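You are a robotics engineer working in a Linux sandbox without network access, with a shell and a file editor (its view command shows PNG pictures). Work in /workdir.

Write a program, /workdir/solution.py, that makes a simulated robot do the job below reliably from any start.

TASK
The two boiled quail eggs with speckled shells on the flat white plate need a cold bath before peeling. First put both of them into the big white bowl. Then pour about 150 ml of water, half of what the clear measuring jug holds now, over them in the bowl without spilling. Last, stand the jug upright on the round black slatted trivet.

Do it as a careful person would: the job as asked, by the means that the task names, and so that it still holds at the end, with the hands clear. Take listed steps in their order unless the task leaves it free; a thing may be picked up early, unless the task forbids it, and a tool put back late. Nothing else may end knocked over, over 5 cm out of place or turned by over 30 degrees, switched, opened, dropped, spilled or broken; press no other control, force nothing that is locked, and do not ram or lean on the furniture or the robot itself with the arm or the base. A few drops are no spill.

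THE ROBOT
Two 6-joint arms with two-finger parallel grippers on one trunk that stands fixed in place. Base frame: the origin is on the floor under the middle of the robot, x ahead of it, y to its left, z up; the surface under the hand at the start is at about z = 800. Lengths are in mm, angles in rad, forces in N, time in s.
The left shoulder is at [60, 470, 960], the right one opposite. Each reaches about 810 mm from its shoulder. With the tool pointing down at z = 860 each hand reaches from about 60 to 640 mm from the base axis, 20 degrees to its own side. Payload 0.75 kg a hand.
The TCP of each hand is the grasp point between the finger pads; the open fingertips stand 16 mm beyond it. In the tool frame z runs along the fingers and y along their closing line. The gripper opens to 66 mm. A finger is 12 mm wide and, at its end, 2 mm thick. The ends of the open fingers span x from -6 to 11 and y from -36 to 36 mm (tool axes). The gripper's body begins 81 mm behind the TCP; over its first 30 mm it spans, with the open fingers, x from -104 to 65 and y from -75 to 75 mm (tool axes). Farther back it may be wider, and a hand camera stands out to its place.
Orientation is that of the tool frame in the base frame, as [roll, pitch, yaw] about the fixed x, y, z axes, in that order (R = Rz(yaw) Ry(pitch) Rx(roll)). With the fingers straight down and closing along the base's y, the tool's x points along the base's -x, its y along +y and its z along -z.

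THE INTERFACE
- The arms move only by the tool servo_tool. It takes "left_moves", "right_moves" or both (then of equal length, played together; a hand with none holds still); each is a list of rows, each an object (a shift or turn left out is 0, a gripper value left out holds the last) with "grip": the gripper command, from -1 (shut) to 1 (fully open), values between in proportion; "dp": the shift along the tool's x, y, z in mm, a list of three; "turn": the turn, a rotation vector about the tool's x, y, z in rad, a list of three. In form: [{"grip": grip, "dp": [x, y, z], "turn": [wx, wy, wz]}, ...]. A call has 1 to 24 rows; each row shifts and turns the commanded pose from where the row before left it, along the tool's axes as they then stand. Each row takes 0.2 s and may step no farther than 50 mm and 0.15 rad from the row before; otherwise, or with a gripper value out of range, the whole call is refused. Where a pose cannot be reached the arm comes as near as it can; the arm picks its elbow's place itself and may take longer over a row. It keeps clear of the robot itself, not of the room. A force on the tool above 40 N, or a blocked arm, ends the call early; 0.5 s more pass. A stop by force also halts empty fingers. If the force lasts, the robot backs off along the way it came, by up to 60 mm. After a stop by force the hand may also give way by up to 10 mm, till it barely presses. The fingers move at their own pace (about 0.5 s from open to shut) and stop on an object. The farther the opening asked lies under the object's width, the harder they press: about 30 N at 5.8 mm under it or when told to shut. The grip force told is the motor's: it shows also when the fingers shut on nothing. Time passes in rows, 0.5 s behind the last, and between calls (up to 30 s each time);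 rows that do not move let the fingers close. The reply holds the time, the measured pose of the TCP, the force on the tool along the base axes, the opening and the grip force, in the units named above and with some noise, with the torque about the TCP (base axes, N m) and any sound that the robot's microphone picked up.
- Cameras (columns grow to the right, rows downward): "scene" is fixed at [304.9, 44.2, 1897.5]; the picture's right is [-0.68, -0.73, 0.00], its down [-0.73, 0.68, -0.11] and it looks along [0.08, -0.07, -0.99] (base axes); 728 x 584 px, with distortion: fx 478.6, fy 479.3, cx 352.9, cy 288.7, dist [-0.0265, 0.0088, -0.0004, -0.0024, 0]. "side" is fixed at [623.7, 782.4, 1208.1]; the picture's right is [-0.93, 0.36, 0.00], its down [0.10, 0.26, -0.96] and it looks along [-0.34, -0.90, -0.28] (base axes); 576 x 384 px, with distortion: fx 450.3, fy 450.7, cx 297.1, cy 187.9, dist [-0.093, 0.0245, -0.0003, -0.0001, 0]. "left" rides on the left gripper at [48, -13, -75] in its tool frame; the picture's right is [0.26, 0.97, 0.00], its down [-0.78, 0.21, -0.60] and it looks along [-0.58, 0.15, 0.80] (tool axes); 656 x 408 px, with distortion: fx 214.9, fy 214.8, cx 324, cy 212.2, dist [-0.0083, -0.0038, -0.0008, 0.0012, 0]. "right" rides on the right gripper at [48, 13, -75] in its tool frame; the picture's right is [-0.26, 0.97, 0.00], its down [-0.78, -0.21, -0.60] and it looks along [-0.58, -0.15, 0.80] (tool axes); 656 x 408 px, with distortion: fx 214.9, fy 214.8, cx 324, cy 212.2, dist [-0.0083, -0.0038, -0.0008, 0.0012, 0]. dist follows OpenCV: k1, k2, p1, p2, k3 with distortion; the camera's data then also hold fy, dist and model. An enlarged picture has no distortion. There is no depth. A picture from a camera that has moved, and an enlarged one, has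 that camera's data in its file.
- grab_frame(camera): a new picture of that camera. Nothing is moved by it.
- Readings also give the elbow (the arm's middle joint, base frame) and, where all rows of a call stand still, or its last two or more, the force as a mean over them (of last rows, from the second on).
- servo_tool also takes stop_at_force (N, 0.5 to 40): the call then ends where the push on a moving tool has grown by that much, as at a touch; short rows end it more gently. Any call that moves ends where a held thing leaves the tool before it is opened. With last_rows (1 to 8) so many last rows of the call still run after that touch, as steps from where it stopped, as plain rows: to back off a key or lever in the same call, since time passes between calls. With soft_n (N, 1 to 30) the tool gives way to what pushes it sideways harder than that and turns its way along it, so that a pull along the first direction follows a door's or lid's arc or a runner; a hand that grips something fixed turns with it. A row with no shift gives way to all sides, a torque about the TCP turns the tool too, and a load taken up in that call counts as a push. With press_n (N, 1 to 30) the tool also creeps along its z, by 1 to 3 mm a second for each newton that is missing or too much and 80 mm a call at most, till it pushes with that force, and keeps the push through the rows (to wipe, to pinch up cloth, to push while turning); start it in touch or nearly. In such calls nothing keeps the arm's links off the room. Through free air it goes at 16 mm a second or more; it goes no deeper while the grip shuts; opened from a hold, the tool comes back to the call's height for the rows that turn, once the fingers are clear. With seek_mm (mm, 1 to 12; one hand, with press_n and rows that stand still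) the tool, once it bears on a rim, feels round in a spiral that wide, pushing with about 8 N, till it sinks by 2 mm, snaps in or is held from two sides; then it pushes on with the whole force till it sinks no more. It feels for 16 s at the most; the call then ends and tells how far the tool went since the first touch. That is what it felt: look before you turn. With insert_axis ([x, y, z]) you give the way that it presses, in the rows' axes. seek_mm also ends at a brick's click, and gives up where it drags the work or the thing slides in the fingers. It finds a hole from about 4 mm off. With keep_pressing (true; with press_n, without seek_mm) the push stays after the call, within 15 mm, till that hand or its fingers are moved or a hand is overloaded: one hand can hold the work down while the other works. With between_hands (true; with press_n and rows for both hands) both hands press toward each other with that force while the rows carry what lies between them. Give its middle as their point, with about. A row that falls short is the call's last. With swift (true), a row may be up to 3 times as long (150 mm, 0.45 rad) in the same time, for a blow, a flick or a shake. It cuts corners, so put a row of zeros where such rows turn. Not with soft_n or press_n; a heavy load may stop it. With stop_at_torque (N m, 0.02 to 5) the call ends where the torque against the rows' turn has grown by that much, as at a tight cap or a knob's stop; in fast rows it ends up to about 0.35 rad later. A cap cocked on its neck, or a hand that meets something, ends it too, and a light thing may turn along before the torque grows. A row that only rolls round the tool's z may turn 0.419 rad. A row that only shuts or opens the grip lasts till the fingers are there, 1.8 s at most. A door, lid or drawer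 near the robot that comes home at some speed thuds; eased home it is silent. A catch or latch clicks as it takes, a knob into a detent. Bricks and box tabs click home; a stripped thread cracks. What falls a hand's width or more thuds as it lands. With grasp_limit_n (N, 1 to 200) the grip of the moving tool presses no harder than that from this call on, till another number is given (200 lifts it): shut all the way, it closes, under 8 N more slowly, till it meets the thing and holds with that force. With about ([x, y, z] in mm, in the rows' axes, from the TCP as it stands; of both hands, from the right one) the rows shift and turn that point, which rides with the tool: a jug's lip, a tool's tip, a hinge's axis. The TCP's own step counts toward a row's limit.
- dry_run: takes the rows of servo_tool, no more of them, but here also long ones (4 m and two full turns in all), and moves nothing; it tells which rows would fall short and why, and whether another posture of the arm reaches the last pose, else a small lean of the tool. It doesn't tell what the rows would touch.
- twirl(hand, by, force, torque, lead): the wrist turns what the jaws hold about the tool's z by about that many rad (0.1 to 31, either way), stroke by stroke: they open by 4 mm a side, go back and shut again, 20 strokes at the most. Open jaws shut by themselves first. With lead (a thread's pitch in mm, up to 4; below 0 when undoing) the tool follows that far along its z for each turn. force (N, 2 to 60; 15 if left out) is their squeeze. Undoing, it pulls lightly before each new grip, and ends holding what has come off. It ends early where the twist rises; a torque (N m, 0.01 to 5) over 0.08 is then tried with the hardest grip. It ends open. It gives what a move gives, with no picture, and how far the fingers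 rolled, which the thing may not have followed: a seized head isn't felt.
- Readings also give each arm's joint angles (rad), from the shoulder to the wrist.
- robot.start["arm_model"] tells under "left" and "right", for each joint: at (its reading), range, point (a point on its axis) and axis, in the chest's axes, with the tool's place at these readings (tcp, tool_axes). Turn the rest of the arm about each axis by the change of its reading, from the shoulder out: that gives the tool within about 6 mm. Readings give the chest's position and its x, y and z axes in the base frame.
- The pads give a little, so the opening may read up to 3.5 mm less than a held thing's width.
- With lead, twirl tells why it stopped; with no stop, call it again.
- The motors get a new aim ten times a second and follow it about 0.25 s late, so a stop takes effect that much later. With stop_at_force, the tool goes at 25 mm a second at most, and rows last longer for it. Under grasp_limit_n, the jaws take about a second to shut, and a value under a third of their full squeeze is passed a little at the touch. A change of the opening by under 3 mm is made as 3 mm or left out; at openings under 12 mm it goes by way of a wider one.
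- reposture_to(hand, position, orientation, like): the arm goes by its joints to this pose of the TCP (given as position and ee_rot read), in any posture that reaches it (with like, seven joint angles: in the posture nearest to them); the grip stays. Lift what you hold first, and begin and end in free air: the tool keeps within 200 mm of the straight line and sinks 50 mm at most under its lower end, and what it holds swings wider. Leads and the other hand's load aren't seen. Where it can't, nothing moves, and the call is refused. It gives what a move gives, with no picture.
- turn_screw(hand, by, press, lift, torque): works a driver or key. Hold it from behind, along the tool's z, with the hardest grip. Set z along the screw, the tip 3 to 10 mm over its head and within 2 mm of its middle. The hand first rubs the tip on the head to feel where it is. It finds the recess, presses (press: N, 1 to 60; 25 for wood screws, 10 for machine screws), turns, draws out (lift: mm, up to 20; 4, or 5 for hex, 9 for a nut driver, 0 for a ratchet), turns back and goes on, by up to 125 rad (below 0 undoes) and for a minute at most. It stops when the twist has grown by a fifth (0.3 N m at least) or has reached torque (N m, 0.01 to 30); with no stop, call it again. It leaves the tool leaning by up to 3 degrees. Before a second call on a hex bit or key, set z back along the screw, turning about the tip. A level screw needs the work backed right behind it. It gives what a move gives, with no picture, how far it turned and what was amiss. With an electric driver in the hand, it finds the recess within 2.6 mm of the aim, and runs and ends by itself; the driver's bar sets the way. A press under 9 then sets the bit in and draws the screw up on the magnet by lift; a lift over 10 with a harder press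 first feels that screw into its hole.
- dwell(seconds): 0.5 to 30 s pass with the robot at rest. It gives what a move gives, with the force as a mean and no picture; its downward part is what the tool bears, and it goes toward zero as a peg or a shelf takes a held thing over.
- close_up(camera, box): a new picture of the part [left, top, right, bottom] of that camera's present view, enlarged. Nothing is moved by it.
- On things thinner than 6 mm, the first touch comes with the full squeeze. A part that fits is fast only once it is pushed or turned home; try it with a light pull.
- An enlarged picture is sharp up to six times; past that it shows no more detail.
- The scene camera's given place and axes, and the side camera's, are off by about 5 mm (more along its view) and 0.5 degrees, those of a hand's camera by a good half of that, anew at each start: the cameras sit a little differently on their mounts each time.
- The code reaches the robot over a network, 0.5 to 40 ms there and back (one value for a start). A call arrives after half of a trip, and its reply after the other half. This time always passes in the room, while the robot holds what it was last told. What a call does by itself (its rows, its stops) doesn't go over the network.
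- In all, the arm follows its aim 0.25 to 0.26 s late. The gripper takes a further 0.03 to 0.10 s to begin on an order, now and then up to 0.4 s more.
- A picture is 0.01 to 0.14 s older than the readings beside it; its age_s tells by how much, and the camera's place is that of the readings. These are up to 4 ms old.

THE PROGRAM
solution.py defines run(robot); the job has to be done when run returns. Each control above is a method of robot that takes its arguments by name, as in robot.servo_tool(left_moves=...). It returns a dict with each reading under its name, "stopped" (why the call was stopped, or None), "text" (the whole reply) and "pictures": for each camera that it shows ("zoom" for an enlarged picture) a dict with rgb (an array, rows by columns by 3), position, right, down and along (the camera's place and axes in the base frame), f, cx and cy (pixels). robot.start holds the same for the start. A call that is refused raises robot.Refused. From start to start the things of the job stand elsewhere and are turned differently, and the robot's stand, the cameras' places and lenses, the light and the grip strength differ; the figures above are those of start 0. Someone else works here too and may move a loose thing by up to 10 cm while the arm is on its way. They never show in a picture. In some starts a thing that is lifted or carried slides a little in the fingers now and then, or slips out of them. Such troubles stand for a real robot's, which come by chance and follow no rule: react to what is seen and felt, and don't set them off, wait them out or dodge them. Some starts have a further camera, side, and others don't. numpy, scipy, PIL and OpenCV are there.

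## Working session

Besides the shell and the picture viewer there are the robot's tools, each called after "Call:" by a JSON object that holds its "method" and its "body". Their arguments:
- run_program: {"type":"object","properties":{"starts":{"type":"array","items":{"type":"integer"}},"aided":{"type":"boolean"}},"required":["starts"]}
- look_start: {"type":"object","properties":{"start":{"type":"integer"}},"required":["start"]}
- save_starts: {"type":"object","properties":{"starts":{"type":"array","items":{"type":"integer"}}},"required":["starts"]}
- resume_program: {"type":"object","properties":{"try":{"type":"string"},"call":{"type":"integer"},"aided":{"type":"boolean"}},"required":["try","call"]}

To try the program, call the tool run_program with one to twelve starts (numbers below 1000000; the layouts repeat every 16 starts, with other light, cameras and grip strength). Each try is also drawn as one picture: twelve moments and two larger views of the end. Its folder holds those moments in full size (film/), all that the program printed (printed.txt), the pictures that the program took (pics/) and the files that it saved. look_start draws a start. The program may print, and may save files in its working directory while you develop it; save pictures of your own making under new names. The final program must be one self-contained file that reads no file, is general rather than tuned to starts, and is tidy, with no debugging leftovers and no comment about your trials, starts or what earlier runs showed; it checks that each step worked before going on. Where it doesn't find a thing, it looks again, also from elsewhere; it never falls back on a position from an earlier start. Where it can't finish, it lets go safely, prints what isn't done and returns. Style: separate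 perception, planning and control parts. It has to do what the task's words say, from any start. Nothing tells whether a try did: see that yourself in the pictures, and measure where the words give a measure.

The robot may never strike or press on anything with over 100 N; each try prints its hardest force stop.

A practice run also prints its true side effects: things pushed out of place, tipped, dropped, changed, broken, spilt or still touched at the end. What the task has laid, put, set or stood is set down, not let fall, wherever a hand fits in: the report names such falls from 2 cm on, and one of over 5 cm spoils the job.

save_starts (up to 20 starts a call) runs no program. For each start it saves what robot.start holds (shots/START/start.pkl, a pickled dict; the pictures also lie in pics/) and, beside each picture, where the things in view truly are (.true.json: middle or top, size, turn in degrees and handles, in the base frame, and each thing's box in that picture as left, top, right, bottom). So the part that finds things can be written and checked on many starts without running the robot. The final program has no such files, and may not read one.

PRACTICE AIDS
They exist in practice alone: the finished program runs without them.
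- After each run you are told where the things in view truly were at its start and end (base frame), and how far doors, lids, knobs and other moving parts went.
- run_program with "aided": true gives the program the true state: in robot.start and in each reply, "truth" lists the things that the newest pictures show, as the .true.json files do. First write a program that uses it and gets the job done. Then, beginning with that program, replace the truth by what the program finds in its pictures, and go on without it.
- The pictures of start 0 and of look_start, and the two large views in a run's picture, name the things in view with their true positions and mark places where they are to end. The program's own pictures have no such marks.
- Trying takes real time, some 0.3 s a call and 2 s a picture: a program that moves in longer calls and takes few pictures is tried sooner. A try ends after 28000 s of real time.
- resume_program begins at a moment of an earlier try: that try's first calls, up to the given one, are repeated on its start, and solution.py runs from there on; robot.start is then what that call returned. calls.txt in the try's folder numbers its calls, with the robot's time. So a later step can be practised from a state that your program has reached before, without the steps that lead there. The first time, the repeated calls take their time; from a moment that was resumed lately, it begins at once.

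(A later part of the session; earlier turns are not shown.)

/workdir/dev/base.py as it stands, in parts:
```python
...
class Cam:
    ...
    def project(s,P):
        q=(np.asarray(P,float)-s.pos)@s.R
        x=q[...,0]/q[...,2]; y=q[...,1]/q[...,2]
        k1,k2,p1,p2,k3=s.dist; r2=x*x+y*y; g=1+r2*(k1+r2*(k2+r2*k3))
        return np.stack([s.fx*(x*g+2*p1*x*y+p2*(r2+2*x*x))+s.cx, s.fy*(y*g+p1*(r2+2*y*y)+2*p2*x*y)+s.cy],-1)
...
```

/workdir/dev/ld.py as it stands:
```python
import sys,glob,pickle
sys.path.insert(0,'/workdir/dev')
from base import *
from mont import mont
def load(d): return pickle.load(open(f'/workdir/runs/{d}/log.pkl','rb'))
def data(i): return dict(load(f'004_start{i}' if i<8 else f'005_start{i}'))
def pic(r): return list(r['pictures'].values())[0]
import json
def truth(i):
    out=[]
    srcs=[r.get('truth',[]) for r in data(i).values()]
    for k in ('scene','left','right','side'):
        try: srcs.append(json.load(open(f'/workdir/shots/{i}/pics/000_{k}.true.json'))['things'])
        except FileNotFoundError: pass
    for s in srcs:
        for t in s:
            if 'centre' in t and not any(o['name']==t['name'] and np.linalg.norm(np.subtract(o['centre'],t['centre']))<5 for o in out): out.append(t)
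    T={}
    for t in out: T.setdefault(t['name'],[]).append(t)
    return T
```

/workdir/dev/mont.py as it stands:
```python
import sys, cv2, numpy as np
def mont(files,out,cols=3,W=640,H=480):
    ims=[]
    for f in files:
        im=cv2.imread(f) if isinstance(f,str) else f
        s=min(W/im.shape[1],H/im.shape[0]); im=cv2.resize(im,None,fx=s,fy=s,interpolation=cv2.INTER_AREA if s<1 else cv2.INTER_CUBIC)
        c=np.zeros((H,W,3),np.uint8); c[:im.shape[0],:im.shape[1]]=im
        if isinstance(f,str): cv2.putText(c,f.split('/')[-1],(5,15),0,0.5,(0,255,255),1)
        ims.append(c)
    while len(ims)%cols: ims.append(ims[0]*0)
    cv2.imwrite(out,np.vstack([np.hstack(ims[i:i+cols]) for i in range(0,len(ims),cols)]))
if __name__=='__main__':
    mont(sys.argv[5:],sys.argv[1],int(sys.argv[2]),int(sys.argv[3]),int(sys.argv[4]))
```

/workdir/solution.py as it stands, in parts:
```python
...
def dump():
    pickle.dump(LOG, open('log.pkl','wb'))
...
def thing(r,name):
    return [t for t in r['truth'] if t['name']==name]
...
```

View /workdir/dev/m.png

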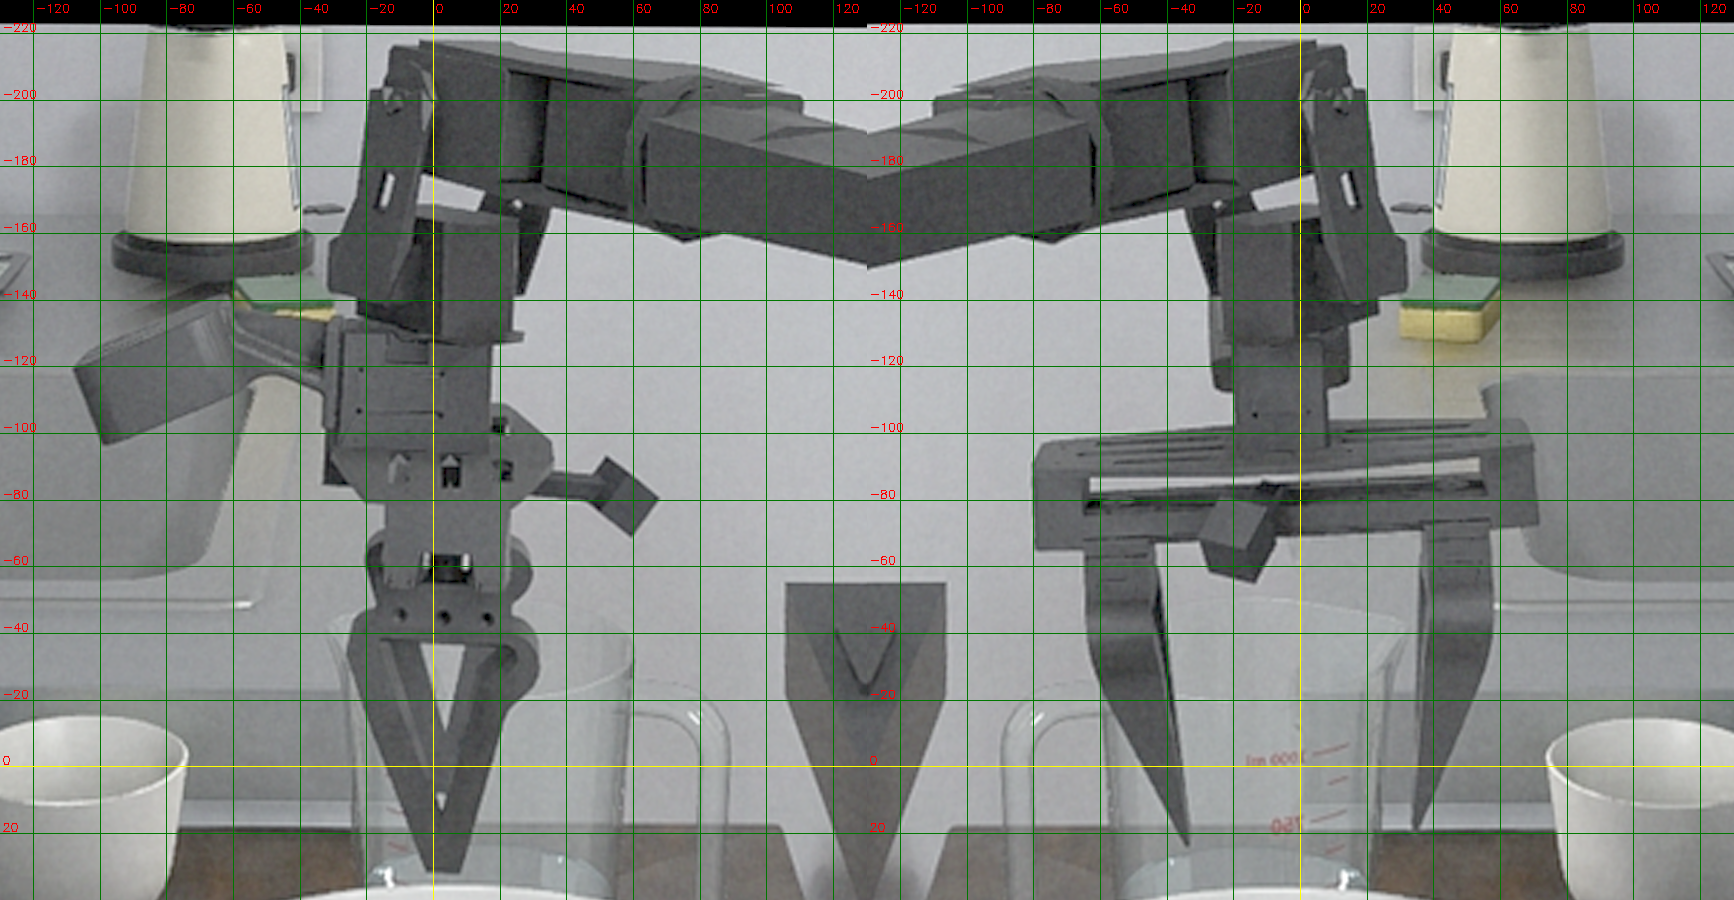

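```bash
cd /workdir/dev; cat > t3.py <<'E'
from ld import *
ims=[]
def view(c,cen,half,step):
    a=np.arange(half,-half,-step); X,Y=np.meshgrid(cen[0]+a,cen[1]+a,indexing='ij'); uv=c.project(np.stack([X,Y,X*0+cen[2]],-1)).astype(np.float32)
    return cv2.remap(np.ascontiguousarray(c.rgb[...,::-1]),uv[...,0],uv[...,1],cv2.INTER_CUBIC)
for i in (0,1,2,4,5,7,9,13):
    d=data(i); T=truth(i); p=T['side plate'][0]['centre']
    s=pickle.load(open(f'/workdir/shots/{i}/start.pkl','rb'))
    ims.append(view(Cam(pic(d['side plate'])),[p[0],p[1],819],110,.66))
    ims.append(view(Cam(s['pictures']['left']),[p[0],p[1],819],110,.66))
    t=T['trivet'][0]['centre']; ims.append((255*(view(Cam(pic(d['trivet'])),[t[0],t[1],818],110,.66)/255.)**.7).astype(np.uint8))
    print(i,[(e['centre'],e['yaw'],e.get('tilt')) for e in T.get('quail egg',[])])
mont(ims,'m.png',6,333,333)
E
python t3.py
```

```text
0 [([441.0, 195.0, 819.0], -128.0, 1), ([364.0, 260.0, 819.0], 88.0, 1)]
1 [([402.0, 376.0, 819.0], -61.0, 1), ([340.0, 392.0, 819.0], -142.0, 1)]
2 [([407.0, 80.0, 819.0], 60.0, 1), ([343.0, 127.0, 819.0], -122.0, 1)]
4 [([392.0, 219.0, 819.0], -23.0, 1), ([389.0, 155.0, 819.0], -176.0, 1)]
5 [([428.0, 355.0, 819.0], -76.0, 1), ([358.0, 334.0, 819.0], 119.0, 1)]
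7 [([379.0, 195.0, 819.0], -173.0, 1), ([327.0, 177.0, 819.0], -141.0, 1)]
9 [([325.0, 271.0, 819.0], -81.0, 1), ([394.0, 243.0, 819.0], 32.0, 1)]
13 [([434.0, 427.0, 819.0], 1.0, 1), ([377.0, 384.0, 819.0], 136.0, 1)]
```

View /workdir/dev/m.png

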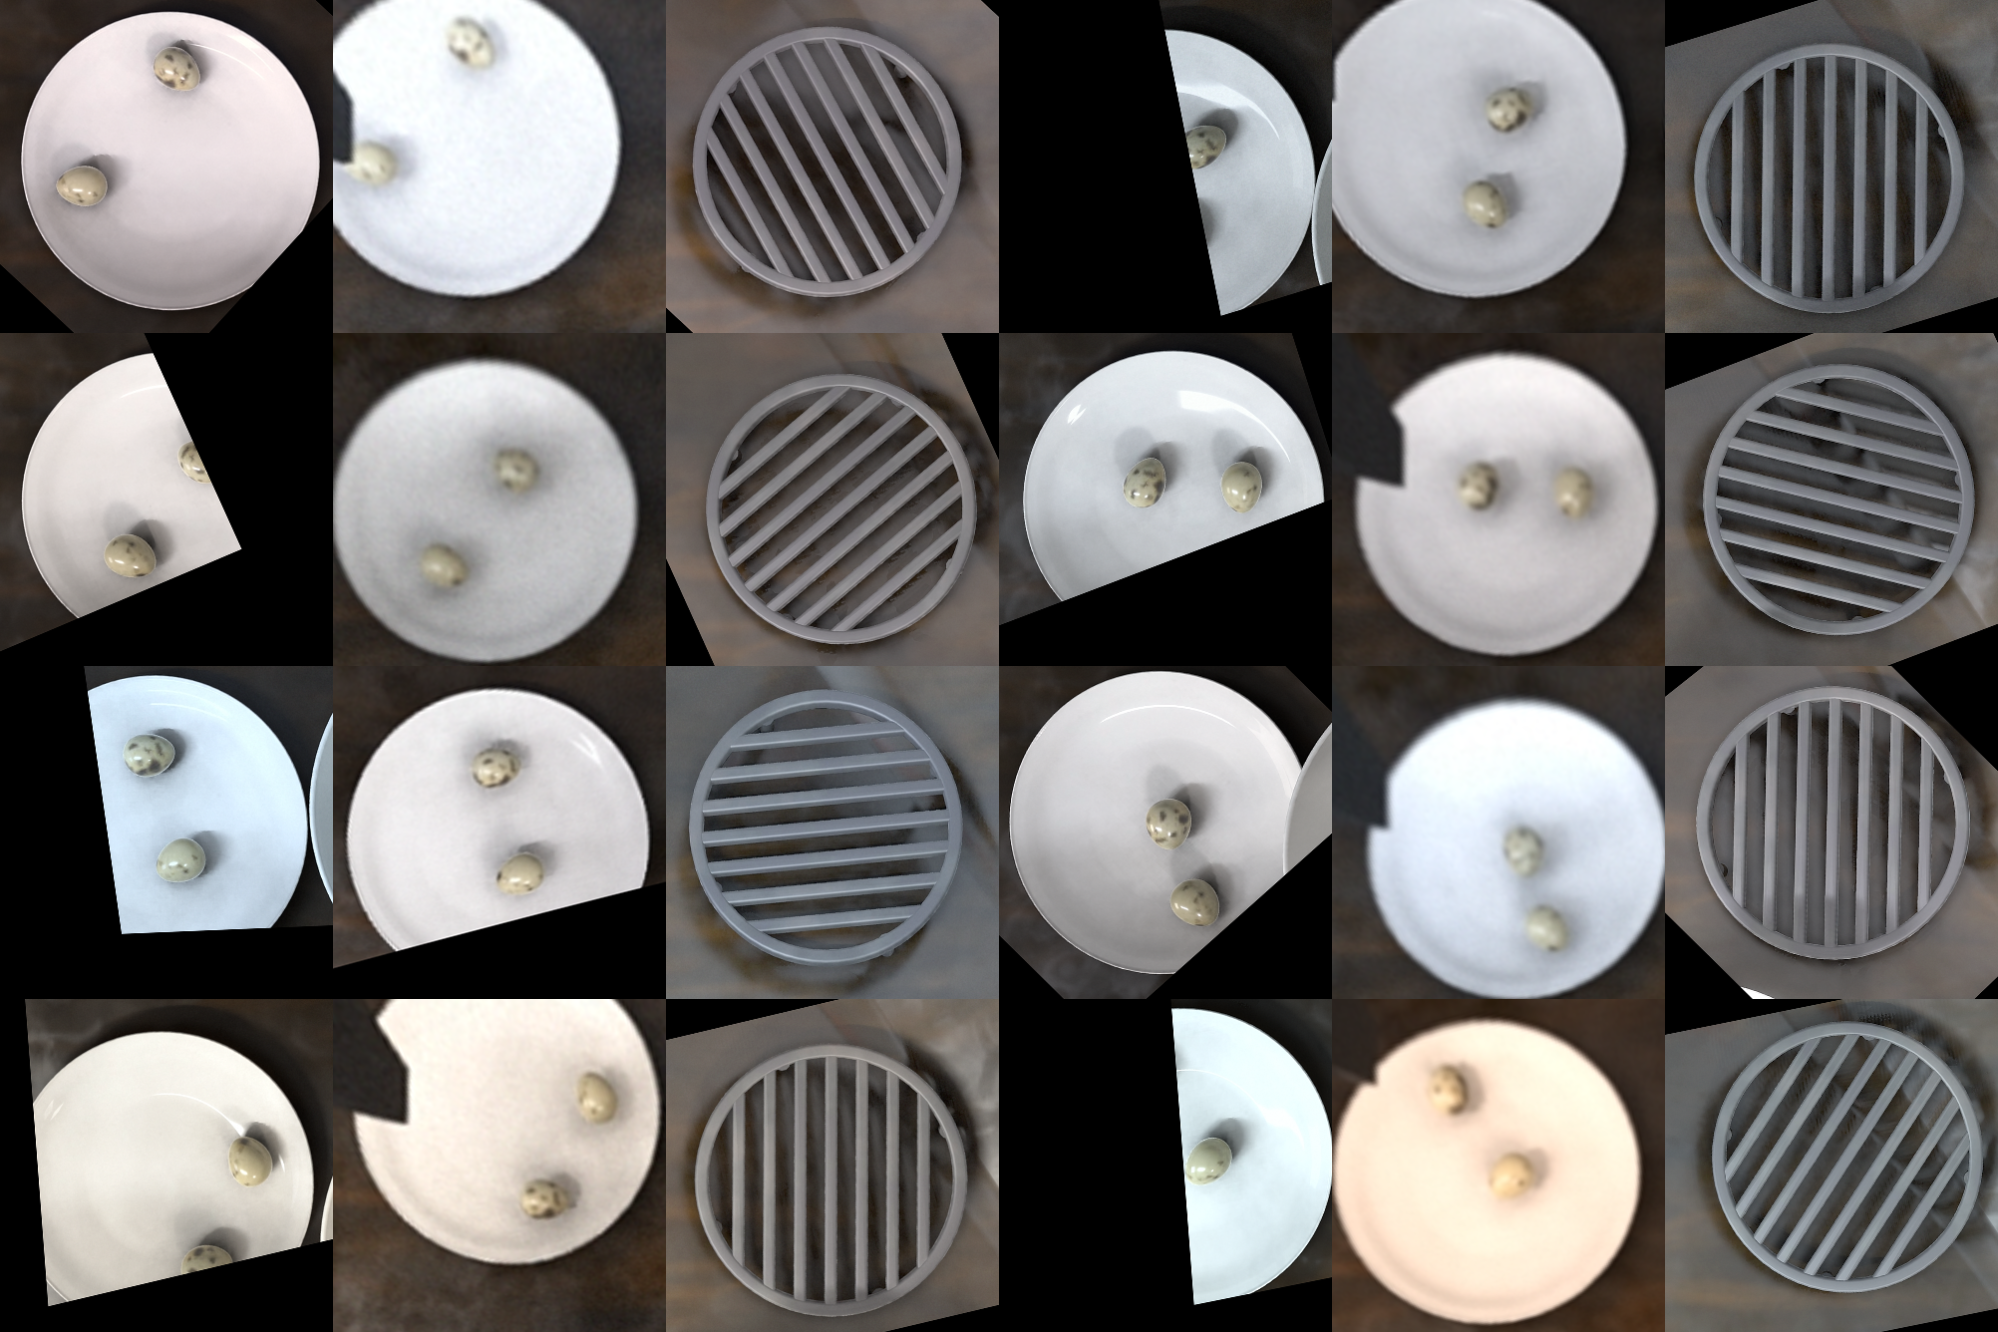

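```bash
mkdir -p /workdir/dev/src; cd /workdir/dev/src
cat > 00_head.py <<'E'
"""Put two quail eggs into a bowl, pour half of a jug of water over them, stand the jug on a trivet.

Parts: geometry, perception, planning, control. Lengths are in mm, angles in rad, volumes in ml.
Poses are 4 x 4 matrices in the base frame.
"""
import itertools
from dataclasses import dataclass, field, replace

import cv2
import numpy as np
from scipy.ndimage import gaussian_filter1d, map_coordinates
from scipy.optimize import least_squares
from scipy.spatial.transform import Rotation

# Sizes of the things. The jug's frame has its origin under the jug's axis and x toward the spout.
COUNTER = 800.0
PLATE_RADIUS, PLATE_RIM, PLATE_FLOOR = 99.3, 818.5, 805.5
BOWL_RADIUS, BOWL_RIM, BOWL_FLOOR = 124.0, 898.5, 811.0
CUP_RADIUS, CUP_RIM = 47.5, 874.0
TRIVET_RADIUS, TRIVET_TOP, SLAT_PITCH = 90.0, 818.0, 21.0
EGG_LENGTH, EGG_WIDTH = 34.0, 27.0
JUG_RADIUS, JUG_BASE_RADIUS, JUG_HEIGHT, SPOUT_LENGTH = 58.65, 49.0, 144.0, 11.55
HANDLE_RADIUS, HANDLE_THICKNESS = 95.0, 10.0
LIP = np.array([JUG_RADIUS + SPOUT_LENGTH, 0.0, JUG_HEIGHT])

# Outlines seen from above, as (distance from the axis, height).
PLATE_PROFILE = [(0, PLATE_FLOOR), (72, PLATE_FLOOR), (97, 820), (100, 820), (101, COUNTER)]
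BOWL_PROFILE = [(0, BOWL_FLOOR), (52, BOWL_FLOOR), (73, 828), (100, 863), (121, 900), (125, 900), (126, COUNTER)]

# The robot.
SHOULDERS = {'left': np.array([60.0, 470.0, 960.0]), 'right': np.array([60.0, -470.0, 960.0])}
UPPER_ARM, FOREARM, HAND_LENGTH, ELBOW_BEND = 305.9, 300.0, 199.8, 0.1968
STAND_FRONT, STAND_TOP = 205.0, 840.0
FULL_OPENING, FINGERTIP = 66.0, 16.0
UP = np.array([0.0, 0.0, 1.0])


E
cat > 10_geometry.py <<'E'
# ---------------------------------------------------------------------------------------------
# Geometry
# ---------------------------------------------------------------------------------------------

def rot(axis, angle):
    """Rotation matrix (or one for each angle) about 'x', 'y' or 'z'."""
    return Rotation.from_rotvec(np.multiply.outer(angle, np.eye(3)['xyz'.index(axis)])).as_matrix()


def rotation(vector):
    return Rotation.from_rotvec(vector).as_matrix()


def rotation_vector(matrix):
    return Rotation.from_matrix(matrix).as_rotvec()


def pose(position=(0, 0, 0), axes=np.eye(3)):
    result = np.eye(4)
    result[:3, :3], result[:3, 3] = axes, position
    return result


def shifted(frame, shift):
    return pose(shift) @ frame


def turned_about(point, axes):
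    """The motion that turns by `axes` and leaves `point` in its place."""
    return pose(point - axes @ point, axes)


def transform(frame, points):
    return points @ np.swapaxes(frame[..., :3, :3], -1, -2) + frame[..., None, :3, 3]


def pointing_down(heading, pitch=0.0):
    """Tool axes with the fingers swung by `pitch` from straight down toward `heading`."""
    return rot('z', heading) @ rot('y', -pitch) @ np.diag([-1.0, 1.0, -1.0])


def wrap(angle):
    return (angle + np.pi) % (2 * np.pi) - np.pi


def bearing(vector):
    return np.arctan2(vector[..., 1], vector[..., 0])


def direction(angle):
    return np.stack([np.cos(angle), np.sin(angle), np.zeros_like(angle, dtype=float)], -1)


def span(a, b):
    """Distance as seen from above."""
    return np.linalg.norm(np.asarray(a)[..., :2] - np.asarray(b)[..., :2], axis=-1)


def at_height(point, z):
    return np.array([point[0], point[1], z], float)


def angles(count):
    return np.linspace(-np.pi, np.pi, count, endpoint=False)


def circle(centre, radius, count=120):
    return centre + radius * direction(angles(count))


def line(start, goal, step=25.0, turn=0.1):
    """Poses on the straight way from `start` (left out) to `goal`."""
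    shift, swing = goal[:3, 3] - start[:3, 3], rotation_vector(start[:3, :3].T @ goal[:3, :3])
    count = max(1, int(np.ceil(max(np.linalg.norm(shift) / step, np.linalg.norm(swing) / turn))))
    return [pose(start[:3, 3] + t * shift, start[:3, :3] @ rotation(t * swing))
            for t in np.arange(1, count + 1) / count]


@dataclass
class Egg:
    centre: np.ndarray
    yaw: float


@dataclass
class World:
    """Where the things stand: the middle of each one's rim or top, and the jug's pose."""
    bowl: np.ndarray = None
    plate: np.ndarray = None
    trivet: np.ndarray = None
    jug: np.ndarray = None
    cups: list = field(default_factory=list)
    eggs: list = field(default_factory=list)


E
cat > 30_planning.py <<'E'
# ---------------------------------------------------------------------------------------------
# Planning
# ---------------------------------------------------------------------------------------------

def wrist_of(poses):
    return poses[..., :3, 3] - HAND_LENGTH * poses[..., :3, 2]


def joints_for(hand, poses):
    """Joint angles for each pose, elbow up and wrist bent forward; out of reach the arm is straight."""
    wrist = wrist_of(poses) - SHOULDERS[hand]
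    reach = np.linalg.norm(wrist, axis=-1)

    def corner(a, b, opposite):
        return np.arccos(np.clip((a * a + b * b - opposite * opposite) / (2 * a * b), -1, 1))

    waist = bearing(wrist)
    shoulder = np.arccos(wrist[..., 2] / reach) - corner(UPPER_ARM, reach, FOREARM) - ELBOW_BEND
    elbow = np.pi - corner(UPPER_ARM, FOREARM, reach) + ELBOW_BEND
    forearm = rot('z', waist) @ rot('y', shoulder + elbow - np.pi / 2)
    m = np.swapaxes(forearm, -1, -2) @ poses[..., :3, :3] @ rot('y', -np.pi / 2)
    return np.stack([waist, shoulder, elbow, np.arctan2(m[..., 1, 0], -m[..., 2, 0]),
                     np.arccos(np.clip(m[..., 0, 0], -1, 1)), np.arctan2(m[..., 0, 1], m[..., 0, 2])], -1)


def elbow_for(hand, joints):
    lean = joints[..., 1:2] + ELBOW_BEND
    return SHOULDERS[hand] + UPPER_ARM * (np.sin(lean) * direction(joints[..., 0]) + np.cos(lean) * UP)


def pose_for(hand, joints):
    forearm = rot('z', joints[0]) @ rot('y', joints[1] + joints[2] - np.pi / 2)
    axes = forearm @ rot('x', joints[3]) @ rot('y', joints[4]) @ rot('x', joints[5]) @ rot('y', np.pi / 2)
    return pose(elbow_for(hand, joints) + FOREARM * forearm[:, 0] + HAND_LENGTH * axes[:, 2], axes)


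def arm_balls(hand, poses):
    """Centres and radii of balls that cover the wrist, the forearm and the upper arm."""
    wrist, elbow = wrist_of(poses), elbow_for(hand, joints_for(hand, poses))
    chains = [(poses[:, :3, 3] - 125 * poses[:, :3, 2], wrist, 3), (wrist, elbow, 7), (elbow, SHOULDERS[hand], 6)]
    centres = np.stack([a + t * (b - a) for a, b, n in chains for t in np.arange(n) / n], 1)
    return centres, np.full(centres.shape[1], 34.0)


def hand_points(hand, opening):
    """Points on the gripper's surface in the tool frame."""
    side = 1 if hand == 'right' else -1
    grid = itertools.product
    rail = [*grid((-20, 0, 20), np.linspace(-75, 75, 9), [-81]), *grid((-32, 32), np.linspace(-75, 75, 9), (-92, -104))]
    camera = [(x, 13 * side + y, z) for (x, z), y in grid([(44, -84), (58, -71), (66, -84), (52, -96)], (-12, 12))]
    mount = [(x, y, z) for (x, z), y in grid([(-97, -100), (-104, -124), (-78, -108), (-58, -116), (-64, -142)], (-22, 0, 22))]
    return np.vstack([finger_points(opening, -1), finger_points(opening, 1), rail, camera, mount])


def jug_points():
    """Points on the jug's surface in its own frame."""
    rings = [circle(h * UP, np.interp(h, [0, JUG_HEIGHT], [JUG_BASE_RADIUS, JUG_RADIUS]), 16)
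             for h in np.linspace(0, JUG_HEIGHT, 6)]
    handle = list(itertools.product([-HANDLE_RADIUS - 5], (-11, 11), (35, 60, 85, 110, 130)))
    return np.vstack([*rings, handle, LIP])


def post(radius, top):
    return [(0, top), (radius, top), (radius + 1, COUNTER)]


def obstacles(world, with_jug=True):
    """The round things that stand about, each as its axis and its profile."""
    things = [(world.bowl, BOWL_PROFILE), (world.plate, PLATE_PROFILE)]
    things += [(cup, post(CUP_RADIUS + 1, CUP_RIM + 2)) for cup in world.cups]
    if with_jug and world.jug is not None:
        things.append((world.jug[:3, 3], post(JUG_RADIUS + SPOUT_LENGTH, world.jug[2, 3] + JUG_HEIGHT)))
        things.append((world.jug[:3, 3] - 82 * world.jug[:3, 0], post(22, world.jug[2, 3] + JUG_HEIGHT - 8)))
    return [thing for thing in things if thing[0] is not None]


def gap_to(points, things):
    """For each point, the distance to the nearest of the things; below zero inside one."""
    gap = np.full(points.shape[:-1], np.inf)
    for axis, profile in things:
        corners = np.array(profile, float)
        radius = span(points, axis)
        near = (radius < corners[-1, 0] + 80) & (points[..., 2] < corners[:, 1].max() + 80)
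        flat = np.stack([radius[near], points[..., 2][near]], -1)[:, None]
        start, edge = corners[:-1], np.diff(corners, axis=0)
        along = np.clip(((flat - start) * edge).sum(-1) / (edge * edge).sum(-1), 0, 1)
        distance = np.linalg.norm(flat - start - along[..., None] * edge, axis=-1).min(-1)
        inside = flat[:, 0, 1] < np.interp(flat[:, 0, 0], *corners.T, right=-np.inf)
        gap[near] = np.minimum(gap[near], np.where(inside, -distance, distance))
    return gap


def clearance(hand, poses, carried, things):
    """The least distance of the arm, and of points `carried` in its tool frame, from the things and the robot."""
    points = transform(poses, carried)
    balls, radii = arm_balls(hand, poses)
    stand = np.maximum(points[..., 0] - STAND_FRONT, points[..., 2] - STAND_TOP)
    bases = [(shoulder, post(85, 1010)) for shoulder in SHOULDERS.values()]
    upper_arm = np.linalg.norm(points[:, :, None] - balls[:, None, -6:], axis=-1) - 45
    return min(gap_to(points, things + bases).min(), (gap_to(balls, things) - radii).min(), stand.min(), upper_arm.min())


def strain(hand, poses):
    """0 for a way on which the arm is at ease, more near its limits, infinite past them."""
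    poses = np.asarray(poses)
    joints = joints_for(hand, poses)
    reach = np.linalg.norm(wrist_of(poses) - SHOULDERS[hand], axis=-1)
    margins = [(592 - reach.max()) / 40, (1.17 - joints[:, 1].max()) / 0.1, (2.95 - joints[:, 2].max()) / 0.25,
               (joints[:, 4].min() - 0.2) / 0.3, (2.12 - joints[:, 4].max()) / 0.15,
               (2.95 - abs(joints[:, [3, 5]]).max()) / 0.3, (2.4 - abs(joints[:, 0]).max()) / 0.3]
    if len(poses) > 1 and abs(np.diff(joints, axis=0)).max() > 1.5:
        return np.inf
    return sum(shortfall(margin) for margin in margins)


def shortfall(margin):
    return np.inf if margin < 0 else (1 - min(margin, 1)) ** 2


def way_cost(hand, poses, carried, things, least=6.0):
    cost = strain(hand, poses)
    if np.isfinite(cost):
        cost += 2 * shortfall((clearance(hand, np.asarray(poses), carried, things) - least) / 22)
    return cost


def cheapest(options):
    """The (cost, choice) pairs that can be done, the best first."""
    return sorted((option for option in options if np.isfinite(option[0])), key=lambda option: option[0])


@dataclass(frozen=True)
class HandleGrasp:
    """A pinch across the thickness of the jug's handle, from one side and slantwise from above."""
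    hand: str
    side: int
    pitch: float
    skew: float = 0.0
    flip: bool = True

    OPENING = 38.0

    def in_jug(self, sag=0.0):
        """The tool's pose in the jug's frame, when the jug has sagged by `sag` toward its spout."""
        axes = pointing_down(self.side * np.pi / 2 + self.skew, self.pitch) @ rot('z', np.pi * self.flip)
        return pose(np.array([-HANDLE_RADIUS - 1, 0, 88.0]) - 2 * axes[:, 2], rot('y', -sag) @ axes)

    def approach(self, jug):
        """The poses to look from, to start the last stretch from, and to pinch at."""
        pinch = jug @ self.in_jug()
        ready = shifted(pinch, -55 * pinch[:3, 2])
        return [shifted(ready, 90 * UP), ready, pinch]

    def load(self, sag):
        """Points of the gripper and of the jug in it, in the tool frame."""
        return np.vstack([hand_points(self.hand, HANDLE_THICKNESS), transform(np.linalg.inv(self.in_jug(sag)), jug_points())])


SAG = 0.09
CARRY_HEIGHT = 935.0
HANDLE_GRASPS = [HandleGrasp(hand, side, pitch, skew)
                 for hand in SHOULDERS for side in (-1, 1) for pitch in (0.87, 0.96, 1.08) for skew in (0.0, -0.12, 0.12)]


def pouring_pose(target, heading, tilt):
    """The jug's pose at a tilt, with its lip just short of the target and its wall clear of the bowl's rim."""
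    slope = tilt + 0.14
    height = BOWL_RIM + 36 * np.cos(tilt) ** 0.5 + min(146 * np.cos(slope), 100 / np.tan(slope))
    axes = rot('z', heading) @ rot('y', tilt)
    return pose(at_height(target - 20 * direction(heading), height) - axes @ LIP, axes)


def swing(hand, start, goal, long_way=False):
    """Poses that carry a jug upright from `start` to `goal`; it rises early and sinks late."""
    shoulder = SHOULDERS[hand]
    a, b = wrist_of(start) - shoulder, wrist_of(goal) - shoulder
    waist = wrap(bearing(b) - bearing(a))
    change = goal[:3, :3] @ start[:3, :3].T
    spin = wrap(bearing(change[:, 0]) - waist)
    spin = waist + spin - long_way * np.sign(spin) * 2 * np.pi
    rest = rotation_vector(start[:3, :3].T @ rot('z', -spin) @ goal[:3, :3])
    count = int(max(np.linalg.norm(b - a) / 25, abs(spin) / 0.12)) + 2
    poses = []
    for t in np.linspace(0, 1, count):
        axes = rot('z', t * spin) @ start[:3, :3] @ rotation(t * rest)
        rise = t ** 4 if b[2] < a[2] else 1 - (1 - t) ** 4
        radius = (1 - t) * np.hypot(*a[:2]) + t * np.hypot(*b[:2])
        wrist = shoulder + radius * direction(bearing(a) + t * waist) + (a[2] + rise * (b[2] - a[2])) * UP
        poses.append(pose(wrist + HAND_LENGTH * axes[:, 2], axes))
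    return poses


def carry_way(world, grasp, start, goal):
    """The better way round for a held jug, as (cost, poses)."""
    things, load = obstacles(world, with_jug=False), grasp.load(SAG)
    for long_way in (False, True):
        poses = swing(grasp.hand, start, goal, long_way)
        cost = way_cost(grasp.hand, poses, load, things, least=10)
        if np.isfinite(cost):
            return 0.3 * cost + 0.01 * len(poses), poses
    return np.inf, None


def lifted(grasp, jug, height=CARRY_HEIGHT):
    return shifted(jug, (height - jug[2, 3]) * UP) @ grasp.in_jug(SAG)


def rest_cost(world, grasp, jug, height, taking):
    """Cost of taking the jug from a pose, or leaving it there, by way of a height straight above it."""
    look, ready, pinch = grasp.approach(jug)
    above = lifted(grasp, jug, height)
    away = look if taking else shifted(ready, 40 * UP)
    empty, loaded = [away, *line(away, ready, 45), *line(ready, pinch, 20)], [pinch, *line(pinch, above, 45)]
    if not np.isfinite(strain(grasp.hand, empty + loaded)):
        return np.inf
    things = obstacles(world, with_jug=False)
    return max(way_cost(grasp.hand, empty, hand_points(grasp.hand, grasp.OPENING), things),
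               way_cost(grasp.hand, loaded, grasp.load(0), things))


def pour_options(world, grasp, eye):
    """Headings from which the jug can be tipped over the bowl while the water stays in view of `eye`."""
    things, load, held = obstacles(world, with_jug=False), grasp.load(SAG), grasp.in_jug(SAG)
    shore = circle(at_height(world.bowl, BOWL_FLOOR + 15), 70, 24)
    options = []
    for heading in angles(24):
        poses = np.array([pouring_pose(world.bowl, heading, tilt) @ held for tilt in np.linspace(0, 1.35, 10)])
        cost = way_cost(grasp.hand, poses, load, things, least=8)
        if np.isfinite(cost):
            balls, radii = arm_balls(grasp.hand, poses[-2:-1])
            gripper = transform(poses[-2], hand_points(grasp.hand, HANDLE_THICKNESS))
            seen = in_sight(eye, shore, np.vstack([balls[0], gripper]), np.r_[radii, np.full(len(gripper), 14.0)])
            options.append((cost + 3 * shortfall((seen.mean() - 0.35) / 0.55), heading))
    return cheapest(options)


def in_sight(eye, points, centres, radii):
    """Which of the points are not hidden from the eye by any of the balls."""
    rays = points - eye
    rays /= np.linalg.norm(rays, axis=-1, keepdims=True)
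    return (np.linalg.norm(np.cross((centres - eye)[None], rays[:, None]), axis=-1) > radii).all(1)


def trivet_options(world, grasp):
    """Poses on the trivet at which the jug can be left, each with the height to come in at."""
    inward = direction(bearing(SHOULDERS[grasp.hand] - world.trivet))
    options = []
    for yaw, offset in itertools.product(angles(36), (0.0, 16.0)):
        jug = pose(world.trivet + offset * inward, rot('z', yaw))
        if np.isfinite(strain(grasp.hand, [jug @ grasp.in_jug()])):
            for height, price in ((CARRY_HEIGHT, 0.0), (TRIVET_TOP + 55, 0.1)):
                options.append((rest_cost(world, grasp, jug, height, False) + price + offset / 25, (jug, height)))
    return cheapest(options)


@dataclass
class Leg:
    """One spell of holding the jug: how it is taken, the heading to pour at (or None) and where it is left."""
    grasp: HandleGrasp
    heading: float
    rest: np.ndarray
    height: float


def grasp_price(grasp):
    return abs(grasp.pitch - 0.93) * 3 + abs(grasp.skew) * 6


def best_route(world, grasp, start, pours, rests):
    """The best (cost, leg) from the tool pose `start` by one of the pours (if any are given) to one of the rests."""
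    held = grasp.in_jug(SAG)
    best = (np.inf, None)
    for pour_cost, heading in pours[:8] if pours is not None else [(0.0, None)]:
        via, cost = start, pour_cost
        if heading is not None:
            via = pouring_pose(world.bowl, heading, 0.0) @ held
            cost += carry_way(world, grasp, start, via)[0] if cost < best[0] else np.inf
        for price, (rest, height) in rests[:30]:
            if cost + price >= best[0] - 0.2:
                break
            total = cost + price + carry_way(world, grasp, via, lifted(grasp, rest, height))[0]
            if total < best[0]:
                best = (total, Leg(grasp, heading, rest, height))
    return best


def direct_leg(world, eye, pour):
    """The best (cost, leg) that ends on the trivet."""
    best = (np.inf, None)
    takes = cheapest((rest_cost(world, grasp, world.jug, CARRY_HEIGHT, True) + grasp_price(grasp), grasp)
                     for grasp in HANDLE_GRASPS)
    for cost, grasp in takes:
        if cost >= best[0] - 0.3:
            break
        rests = trivet_options(world, grasp)
        if rests and cost + rests[0][0] < best[0]:
            pours = pour_options(world, grasp, eye) if pour else None
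            more, leg = best_route(world, grasp, lifted(grasp, world.jug), pours, rests)
            if cost + more < best[0]:
                best = (cost + more, leg)
    return best


E
cat > 20_perception.py <<'E'
def finger_points(opening, side):
    """Points on one finger's edges in the tool frame."""
    points = []
    for z, width, inner, outer in ((16, 6, 0, 2), (0, 11, 1, 10), (-20, 19, 3, 20), (-40, 27, 5, 27), (-60, 24, 6, 28), (-80, 20, 6, 28)):
        points += [(x + 2, side * (opening / 2 + y), z) for x in (-width, width) for y in (inner, outer)]
    return np.array(points, float)


E
cd ..; cat > mk.py <<'E'
import glob,types,sys
def source(): return ''.join(open(f).read() for f in sorted(glob.glob('/workdir/dev/src/*.py')))
def module():
    open('/workdir/dev/sol.py','w').write(source())
    import sol; return sol
if __name__=='__main__':
    s=source()
    for f in sys.argv[1:]: s+='\n\n'+open(f).read()
    open('/workdir/solution.py','w').write(s.rstrip()+'\n')
E
cat > tt.py <<'E'
from ld import *
if __name__=='__main__':
    W={}
    for i in range(16):
        T=truth(i); W[i]=dict(T=T,eye=Cam(pic(data(i)['scene'])).pos)
        print(i,{k:np.round(v[0]['centre'][:2]).tolist() for k,v in T.items() if 'cup' in k})
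    pickle.dump(W,open('truth.pkl','wb'))
E
python tt.py
```

```text
0 {'cup of peas': [530.0, -340.0]}
1 {}
2 {'cup of peas': [530.0, -440.0]}
3 {}
4 {'cup of peas': [530.0, -340.0]}
5 {}
6 {'cup of peas': [530.0, -440.0]}
7 {'cup of peas': [530.0, -340.0]}
8 {'cup of peas': [530.0, -440.0]}
9 {'cup of peas': [530.0, -240.0]}
10 {'cup of peas': [530.0, -440.0], 'cup of sweetcorn': [655.0, -485.0]}
11 {'cup of peas': [530.0, -340.0]}
12 {'cup of peas': [530.0, -240.0]}
13 {}
14 {'cup of peas': [530.0, -340.0]}
15 {'cup of peas': [530.0, -290.0]}
```

```bash
cd /workdir/dev; cat > tw.py <<'E'
import pickle,numpy as np,mk
S=mk.module()
TR=pickle.load(open('/workdir/dev/truth.pkl','rb'))
CUP={1:(530,-140),3:(580,-290),5:(530,-190),13:(530,-140)}
PL={3:(430,250),6:(380,100),10:(380,100)}
def world(i,yaw=None):
    T=TR[i]['T']; j=T['measuring jug'][0]; y=np.radians(j['yaw'] if yaw is None else yaw)
    c=np.array(j['centre'])-15*S.direction(y)
    cup=T['cup of peas'][0]['centre'][:2] if 'cup of peas' in T else CUP[i]
    pl=T['side plate'][0]['centre'] if 'side plate' in T else PL[i]
    w=S.World(bowl=S.at_height(T['serving bowl'][0]['centre'],S.BOWL_RIM),plate=S.at_height(pl,S.PLATE_RIM),trivet=S.at_height(T['trivet'][0]['centre'],818),
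      jug=S.pose(S.at_height(c,800),S.rot('z',y+np.pi)),cups=[S.at_height(cup,874),S.at_height(np.add(cup,[125,-45]),874)],
      eggs=[S.Egg(np.array(e['centre']),np.radians(e['yaw'])) for e in T.get('quail egg',[])])
    return w,TR[i]['eye']
def show(cost,leg,w):
    if leg is None: return 'NONE'
    g=leg.grasp
    return f"cost {cost:.2f} {g.hand} side {g.side} pitch {g.pitch} skew {g.skew} flip {g.flip} pour {None if leg.heading is None else round(np.degrees(leg.heading))} restyaw {np.degrees(S.bearing(leg.rest[:3,0])):.0f} off {S.span(leg.rest[:3,3],w.trivet):.0f} h {leg.height}"
E
cat > t4.py <<'E'
from tw import *
import time
base=S.HANDLE_GRASPS
for flip in (True,False):
  S.HANDLE_GRASPS=[S.replace(g,flip=flip) for g in base]
  for i in range(16):
    w,eye=world(i); t=time.time(); c,l=S.direct_leg(w,eye,True)
    n=S.cheapest((S.rest_cost(w,g,w.jug,S.CARRY_HEIGHT,True),g) for g in S.HANDLE_GRASPS)
    print(i,show(c,l,w),'takes',len(n),round(n[0][0],2) if n else '',round(time.time()-t,1))
E
python t4.py
```

```text
0 cost 2.73 right side 1 pitch 0.87 skew -0.12 flip True pour 15 restyaw 0 off 0 h 935.0 takes 1 0.97 0.2
1 NONE takes 9 0 0.2
2 NONE takes 0  0.0
3 NONE takes 4 0.04 0.5
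4 cost 7.31 right side -1 pitch 0.96 skew -0.12 flip True pour -180 restyaw 140 off 0 h 873.0 takes 6 0.12 1.1
5 NONE takes 9 1.24 0.2
6 cost 1.45 right side 1 pitch 0.87 skew 0.0 flip True pour 15 restyaw -30 off 0 h 935.0 takes 16 0 1.6
7 cost 3.74 right side 1 pitch 1.08 skew 0.0 flip True pour -60 restyaw -80 off 0 h 935.0 takes 9 0 1.6
8 cost 1.38 right side 1 pitch 0.87 skew 0.0 flip True pour 15 restyaw -30 off 0 h 935.0 takes 17 0 1.7
9 cost 4.40 right side 1 pitch 0.96 skew 0.12 flip True pour 15 restyaw 0 off 0 h 873.0 takes 4 0.22 0.4
10 cost 1.83 right side -1 pitch 0.96 skew 0.0 flip True pour -180 restyaw 120 off 0 h 873.0 takes 6 0.09 0.7
11 cost 3.86 right side 1 pitch 0.96 skew 0.0 flip True pour -75 restyaw -70 off 16 h 873.0 takes 9 0 1.7
12 cost 4.23 left side -1 pitch 0.87 skew 0.0 flip True pour -15 restyaw 10 off 0 h 935.0 takes 5 0.29 0.5
13 cost 1.00 left side 1 pitch 0.87 skew 0.0 flip True pour -75 restyaw -90 off 0 h 873.0 takes 18 0 0.3
14 cost 0.73 right side -1 pitch 0.96 skew 0.0 flip True pour 90 restyaw 90 off 0 h 935.0 takes 18 0 0.5
15 cost 0.72 right side -1 pitch 0.96 skew 0.0 flip True pour 90 restyaw 100 off 0 h 935.0 takes 18 0 0.6
0 cost 3.86 right side 1 pitch 0.87 skew -0.12 flip False pour 15 restyaw 0 off 0 h 935.0 takes 1 1.87 0.2
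1 NONE takes 9 0 0.2
2 cost 1.78 right side -1 pitch 0.87 skew 0.0 flip False pour 75 restyaw 80 off 0 h 935.0 takes 3 1.02 0.2
3 cost 1.33 right side 1 pitch 0.87 skew 0.0 flip False pour -30 restyaw -10 off 0 h 873.0 takes 10 0.02 0.7
4 cost 1.30 right side -1 pitch 0.87 skew 0.0 flip False pour 90 restyaw 60 off 0 h 935.0 takes 6 0.12 0.4
5 NONE takes 7 1.29 0.1
6 cost 1.30 right side 1 pitch 0.87 skew 0.0 flip False pour 15 restyaw -30 off 0 h 935.0 takes 17 0 1.6
7 cost 1.00 right side 1 pitch 0.87 skew 0.0 flip False pour -30 restyaw 20 off 0 h 935.0 takes 9 0 0.6
8 cost 0.98 right side -1 pitch 0.87 skew 0.0 flip False pour 75 restyaw 60 off 0 h 935.0 takes 17 0 0.7
9 cost 4.44 right side 1 pitch 0.96 skew 0.12 flip False pour 15 restyaw 0 off 0 h 873.0 takes 4 0.21 0.4
10 cost 1.34 right side -1 pitch 0.87 skew 0.0 flip False pour 75 restyaw 70 off 0 h 935.0 takes 5 0.09 0.5
11 cost 1.62 right side 1 pitch 0.87 skew 0.0 flip False pour -30 restyaw 0 off 0 h 935.0 takes 9 0 1.2
12 cost 3.90 right side 1 pitch 1.08 skew 0.12 flip False pour 30 restyaw 0 off 0 h 873.0 takes 3 0.29 0.4
13 cost 0.86 left side 1 pitch 0.96 skew 0.0 flip False pour -75 restyaw -80 off 0 h 935.0 takes 18 0 0.4
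14 cost 0.73 right side -1 pitch 0.96 skew 0.0 flip False pour 90 restyaw 90 off 0 h 935.0 takes 18 0 0.6
15 cost 0.67 right side -1 pitch 0.96 skew 0.0 flip False pour 90 restyaw 90 off 0 h 935.0 takes 18 0 0.7
```

```bash
cd /workdir; grep -h -o -i "[^'\"]*commanded[^'\"]*" runs/*/printed.txt | sort | uniq -c | head; grep -h -i "short\|near as\|reach" runs/00[2-8]*/printed.txt | cut -c1-700 | head -8; cd dev; python - <<'E'
from ld import *
L=load('007_start15')
for t,r in L[:6]: print(t,list(r.keys())); 
print(L[0][1]['text']); print([r['text'] for t,r in L if t=='grip'][0])
E
```

```text
      1 go 47.4 cmd [ 295.109 -287.145  917.   ] err [ 9.191  9.545 61.6  ] [ 5.  -5.1  0.2] F [-1.0, 0.5, -6.6] T [0.39, -0.37, 0.03] w 18.7 26.1 q [0.665, -0.471, 0.0, 2.431, 0.005, 0.56, 0.016] stopped in row 9 (right hand): the force on the tool passed its limit at 40 N (the readings are from after the stop); the commanded pose is now the measured one [
      1 stopped in row 9 (right hand): the force on the tool passed its limit at 40 N (the readings are from after the stop); the commanded pose is now the measured one
{'stopped': None, 'text': 'right hand would fall short: row 2 (row 2: joint 5 at its end (1 is at the shoulder); short by 485.0 mm and 0.0 rad; no clear posture reaches the last pose from here)', 'right hand would fall short': 'row 2 (row 2: joint 5 at its end (1 is at the shoulder); short by 485.0 mm and 0.0 rad; no clear posture reaches the last pose from here)', 'truth': [{'name': 'quail egg', 'centre': [402.0, 376.0, 819.0], 'size': [34.0, 27.0, 27.0], 'yaw': -61.0, 'tilt': 1, 'foot_top_z': [806.0, 833.0]}, {'name': 'serving bowl', 'centre': [370.0, 160.0, 850.0], 'size': [250.0, 246.0, 100.0], 'yaw': -90.0, 'tilt': 0, 'foot_top_z': [800.0, 900.0]}, {'name':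 'quail egg', 'centre': [340.0
start ['stopped', 'text', 'time', 'left_position', 'left_ee_rot', 'left_force', 'left_wrist_torque', 'left_grip_width', 'left_gripper_force', 'left_joint angles', 'left_elbow', 'right_position', 'right_ee_rot', 'right_force', 'right_wrist_torque', 'right_grip_width', 'right_gripper_force', 'right_joint angles', 'right_elbow', 'chest position', 'chest axes', 'truth', 'pictures', 'arm_model']
park ['stopped', 'text', 'time', 'left_position', 'left_ee_rot', 'left_force', 'left_wrist_torque', 'left_grip_width', 'left_gripper_force', 'left_joint angles', 'left_elbow', 'right_position', 'right_ee_rot', 'right_force', 'right_wrist_torque', 'right_grip_width', 'right_gripper_force', 'right_joint angles', 'right_elbow', "left joints allow a turn about the tool's z of", "right joints allow a turn about the tool's z of", 'chest position', 'chest axes', 'truth', 'pictures']
scene ['stopped', 'text', 'taken', 'truth', 'pictures']
go ['stopped', 'text', 'time', 'left_position', 'left_ee_rot', 'left_force', 'left_wrist_torque', 'left_grip_width', 'left_gripper_force', 'left_joint angles', 'left_elbow', 'right_position', 'right_ee_rot', 'right_force', 'right_wrist_torque', 'right_grip_width', 'right_gripper_force', 'right_joint angles', 'right_elbow', "right joints allow a turn about the tool's z of", 'chest position', 'chest axes', 'truth', 'pictures']
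finger ['stopped', 'text', '3.22 times; it has an f, cx and cy of its own', 'truth', 'pictures']
finger2 ['stopped', 'text', '2.91 times; it has an f, cx and cy of its own', 'truth', 'pictures']
time: 0.0
left_position: [308.1, 175.6, 1141.7]
left_ee_rot: [3.133, -0.005, 3.14]
left_force: [-0.1, 0.8, -0.9]
left_wrist_torque: [-0.04, -0.03, -0.01]
left_grip_width: 66.0
left_gripper_force: 0.1
left_joint angles: [0.871, 0.143, 0.0, 1.112, 0.0, 1.897, 0.869]
left_elbow: [125.9, 392.0, 1247.9]
right_position: [270.8, -104.3, 1106.2]
right_ee_rot: [-3.129, -0.005, -3.141]
right_force: [-0.2, -0.2, 0.0]
right_wrist_torque: [0.0, 0.0, 0.01]
right_grip_width: 66.0
right_gripper_force: 0.1
right_joint angles: [1.047, 0.253, 0.0, 1.08, 0.0, 1.82, 1.047]
right_elbow: [126.1, -354.9, 1235.0]
chest position: [0.2, 0.1, 959.9]
chest axes: [[1.0, -0.0002, 0.0], [0.0002, 1.0, 0.0], [0.0, 0.0, 1.0]]
time: 16.3
left_position: [32.5, 178.2, 1126.3]
left_ee_rot: [3.128, -0.016, 1.487]
left_force: [0.3, -8.2, 3.3]
left_mean force: [-0.83, -8.36, 3.19]
left_wrist_torque: [0.03, 0.01, 0.06]
left_grip_width: 66.0
left_gripper_force: 0.0
left_joint angles: [1.674, -0.187, 0.0, 1.555, -0.014, 1.791, 0.016]
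left_elbow: [60.0, 467.0, 1266.1]
right_position: [296.6, -283.7, 888.9]
right_ee_rot: [3.117, 0.789, 2.145]
right_force: [-1.2, 4.0, 5.6]
right_mean force: [-1.04, 3.57, 7.14]
right_wrist_torque: [-0.03, -0.06, -0.16]
right_grip_width: 9.8
right_gripper_force: 26.3
right_joint angles: [1.094, 0.225, 0.0, 2.117, -0.705, 1.312, 2.45]
right_elbow: [117.0, -358.9, 1239.0]
right joints allow a turn about the tool's z of: [0.524, -5.411]
chest position: [0.1, 0.2, 959.9]
chest axes: [[1.0, 0.0, 0.0001], [0.0, 1.0, -0.0001], [-0.0001, 0.0001, 1.0]]
```

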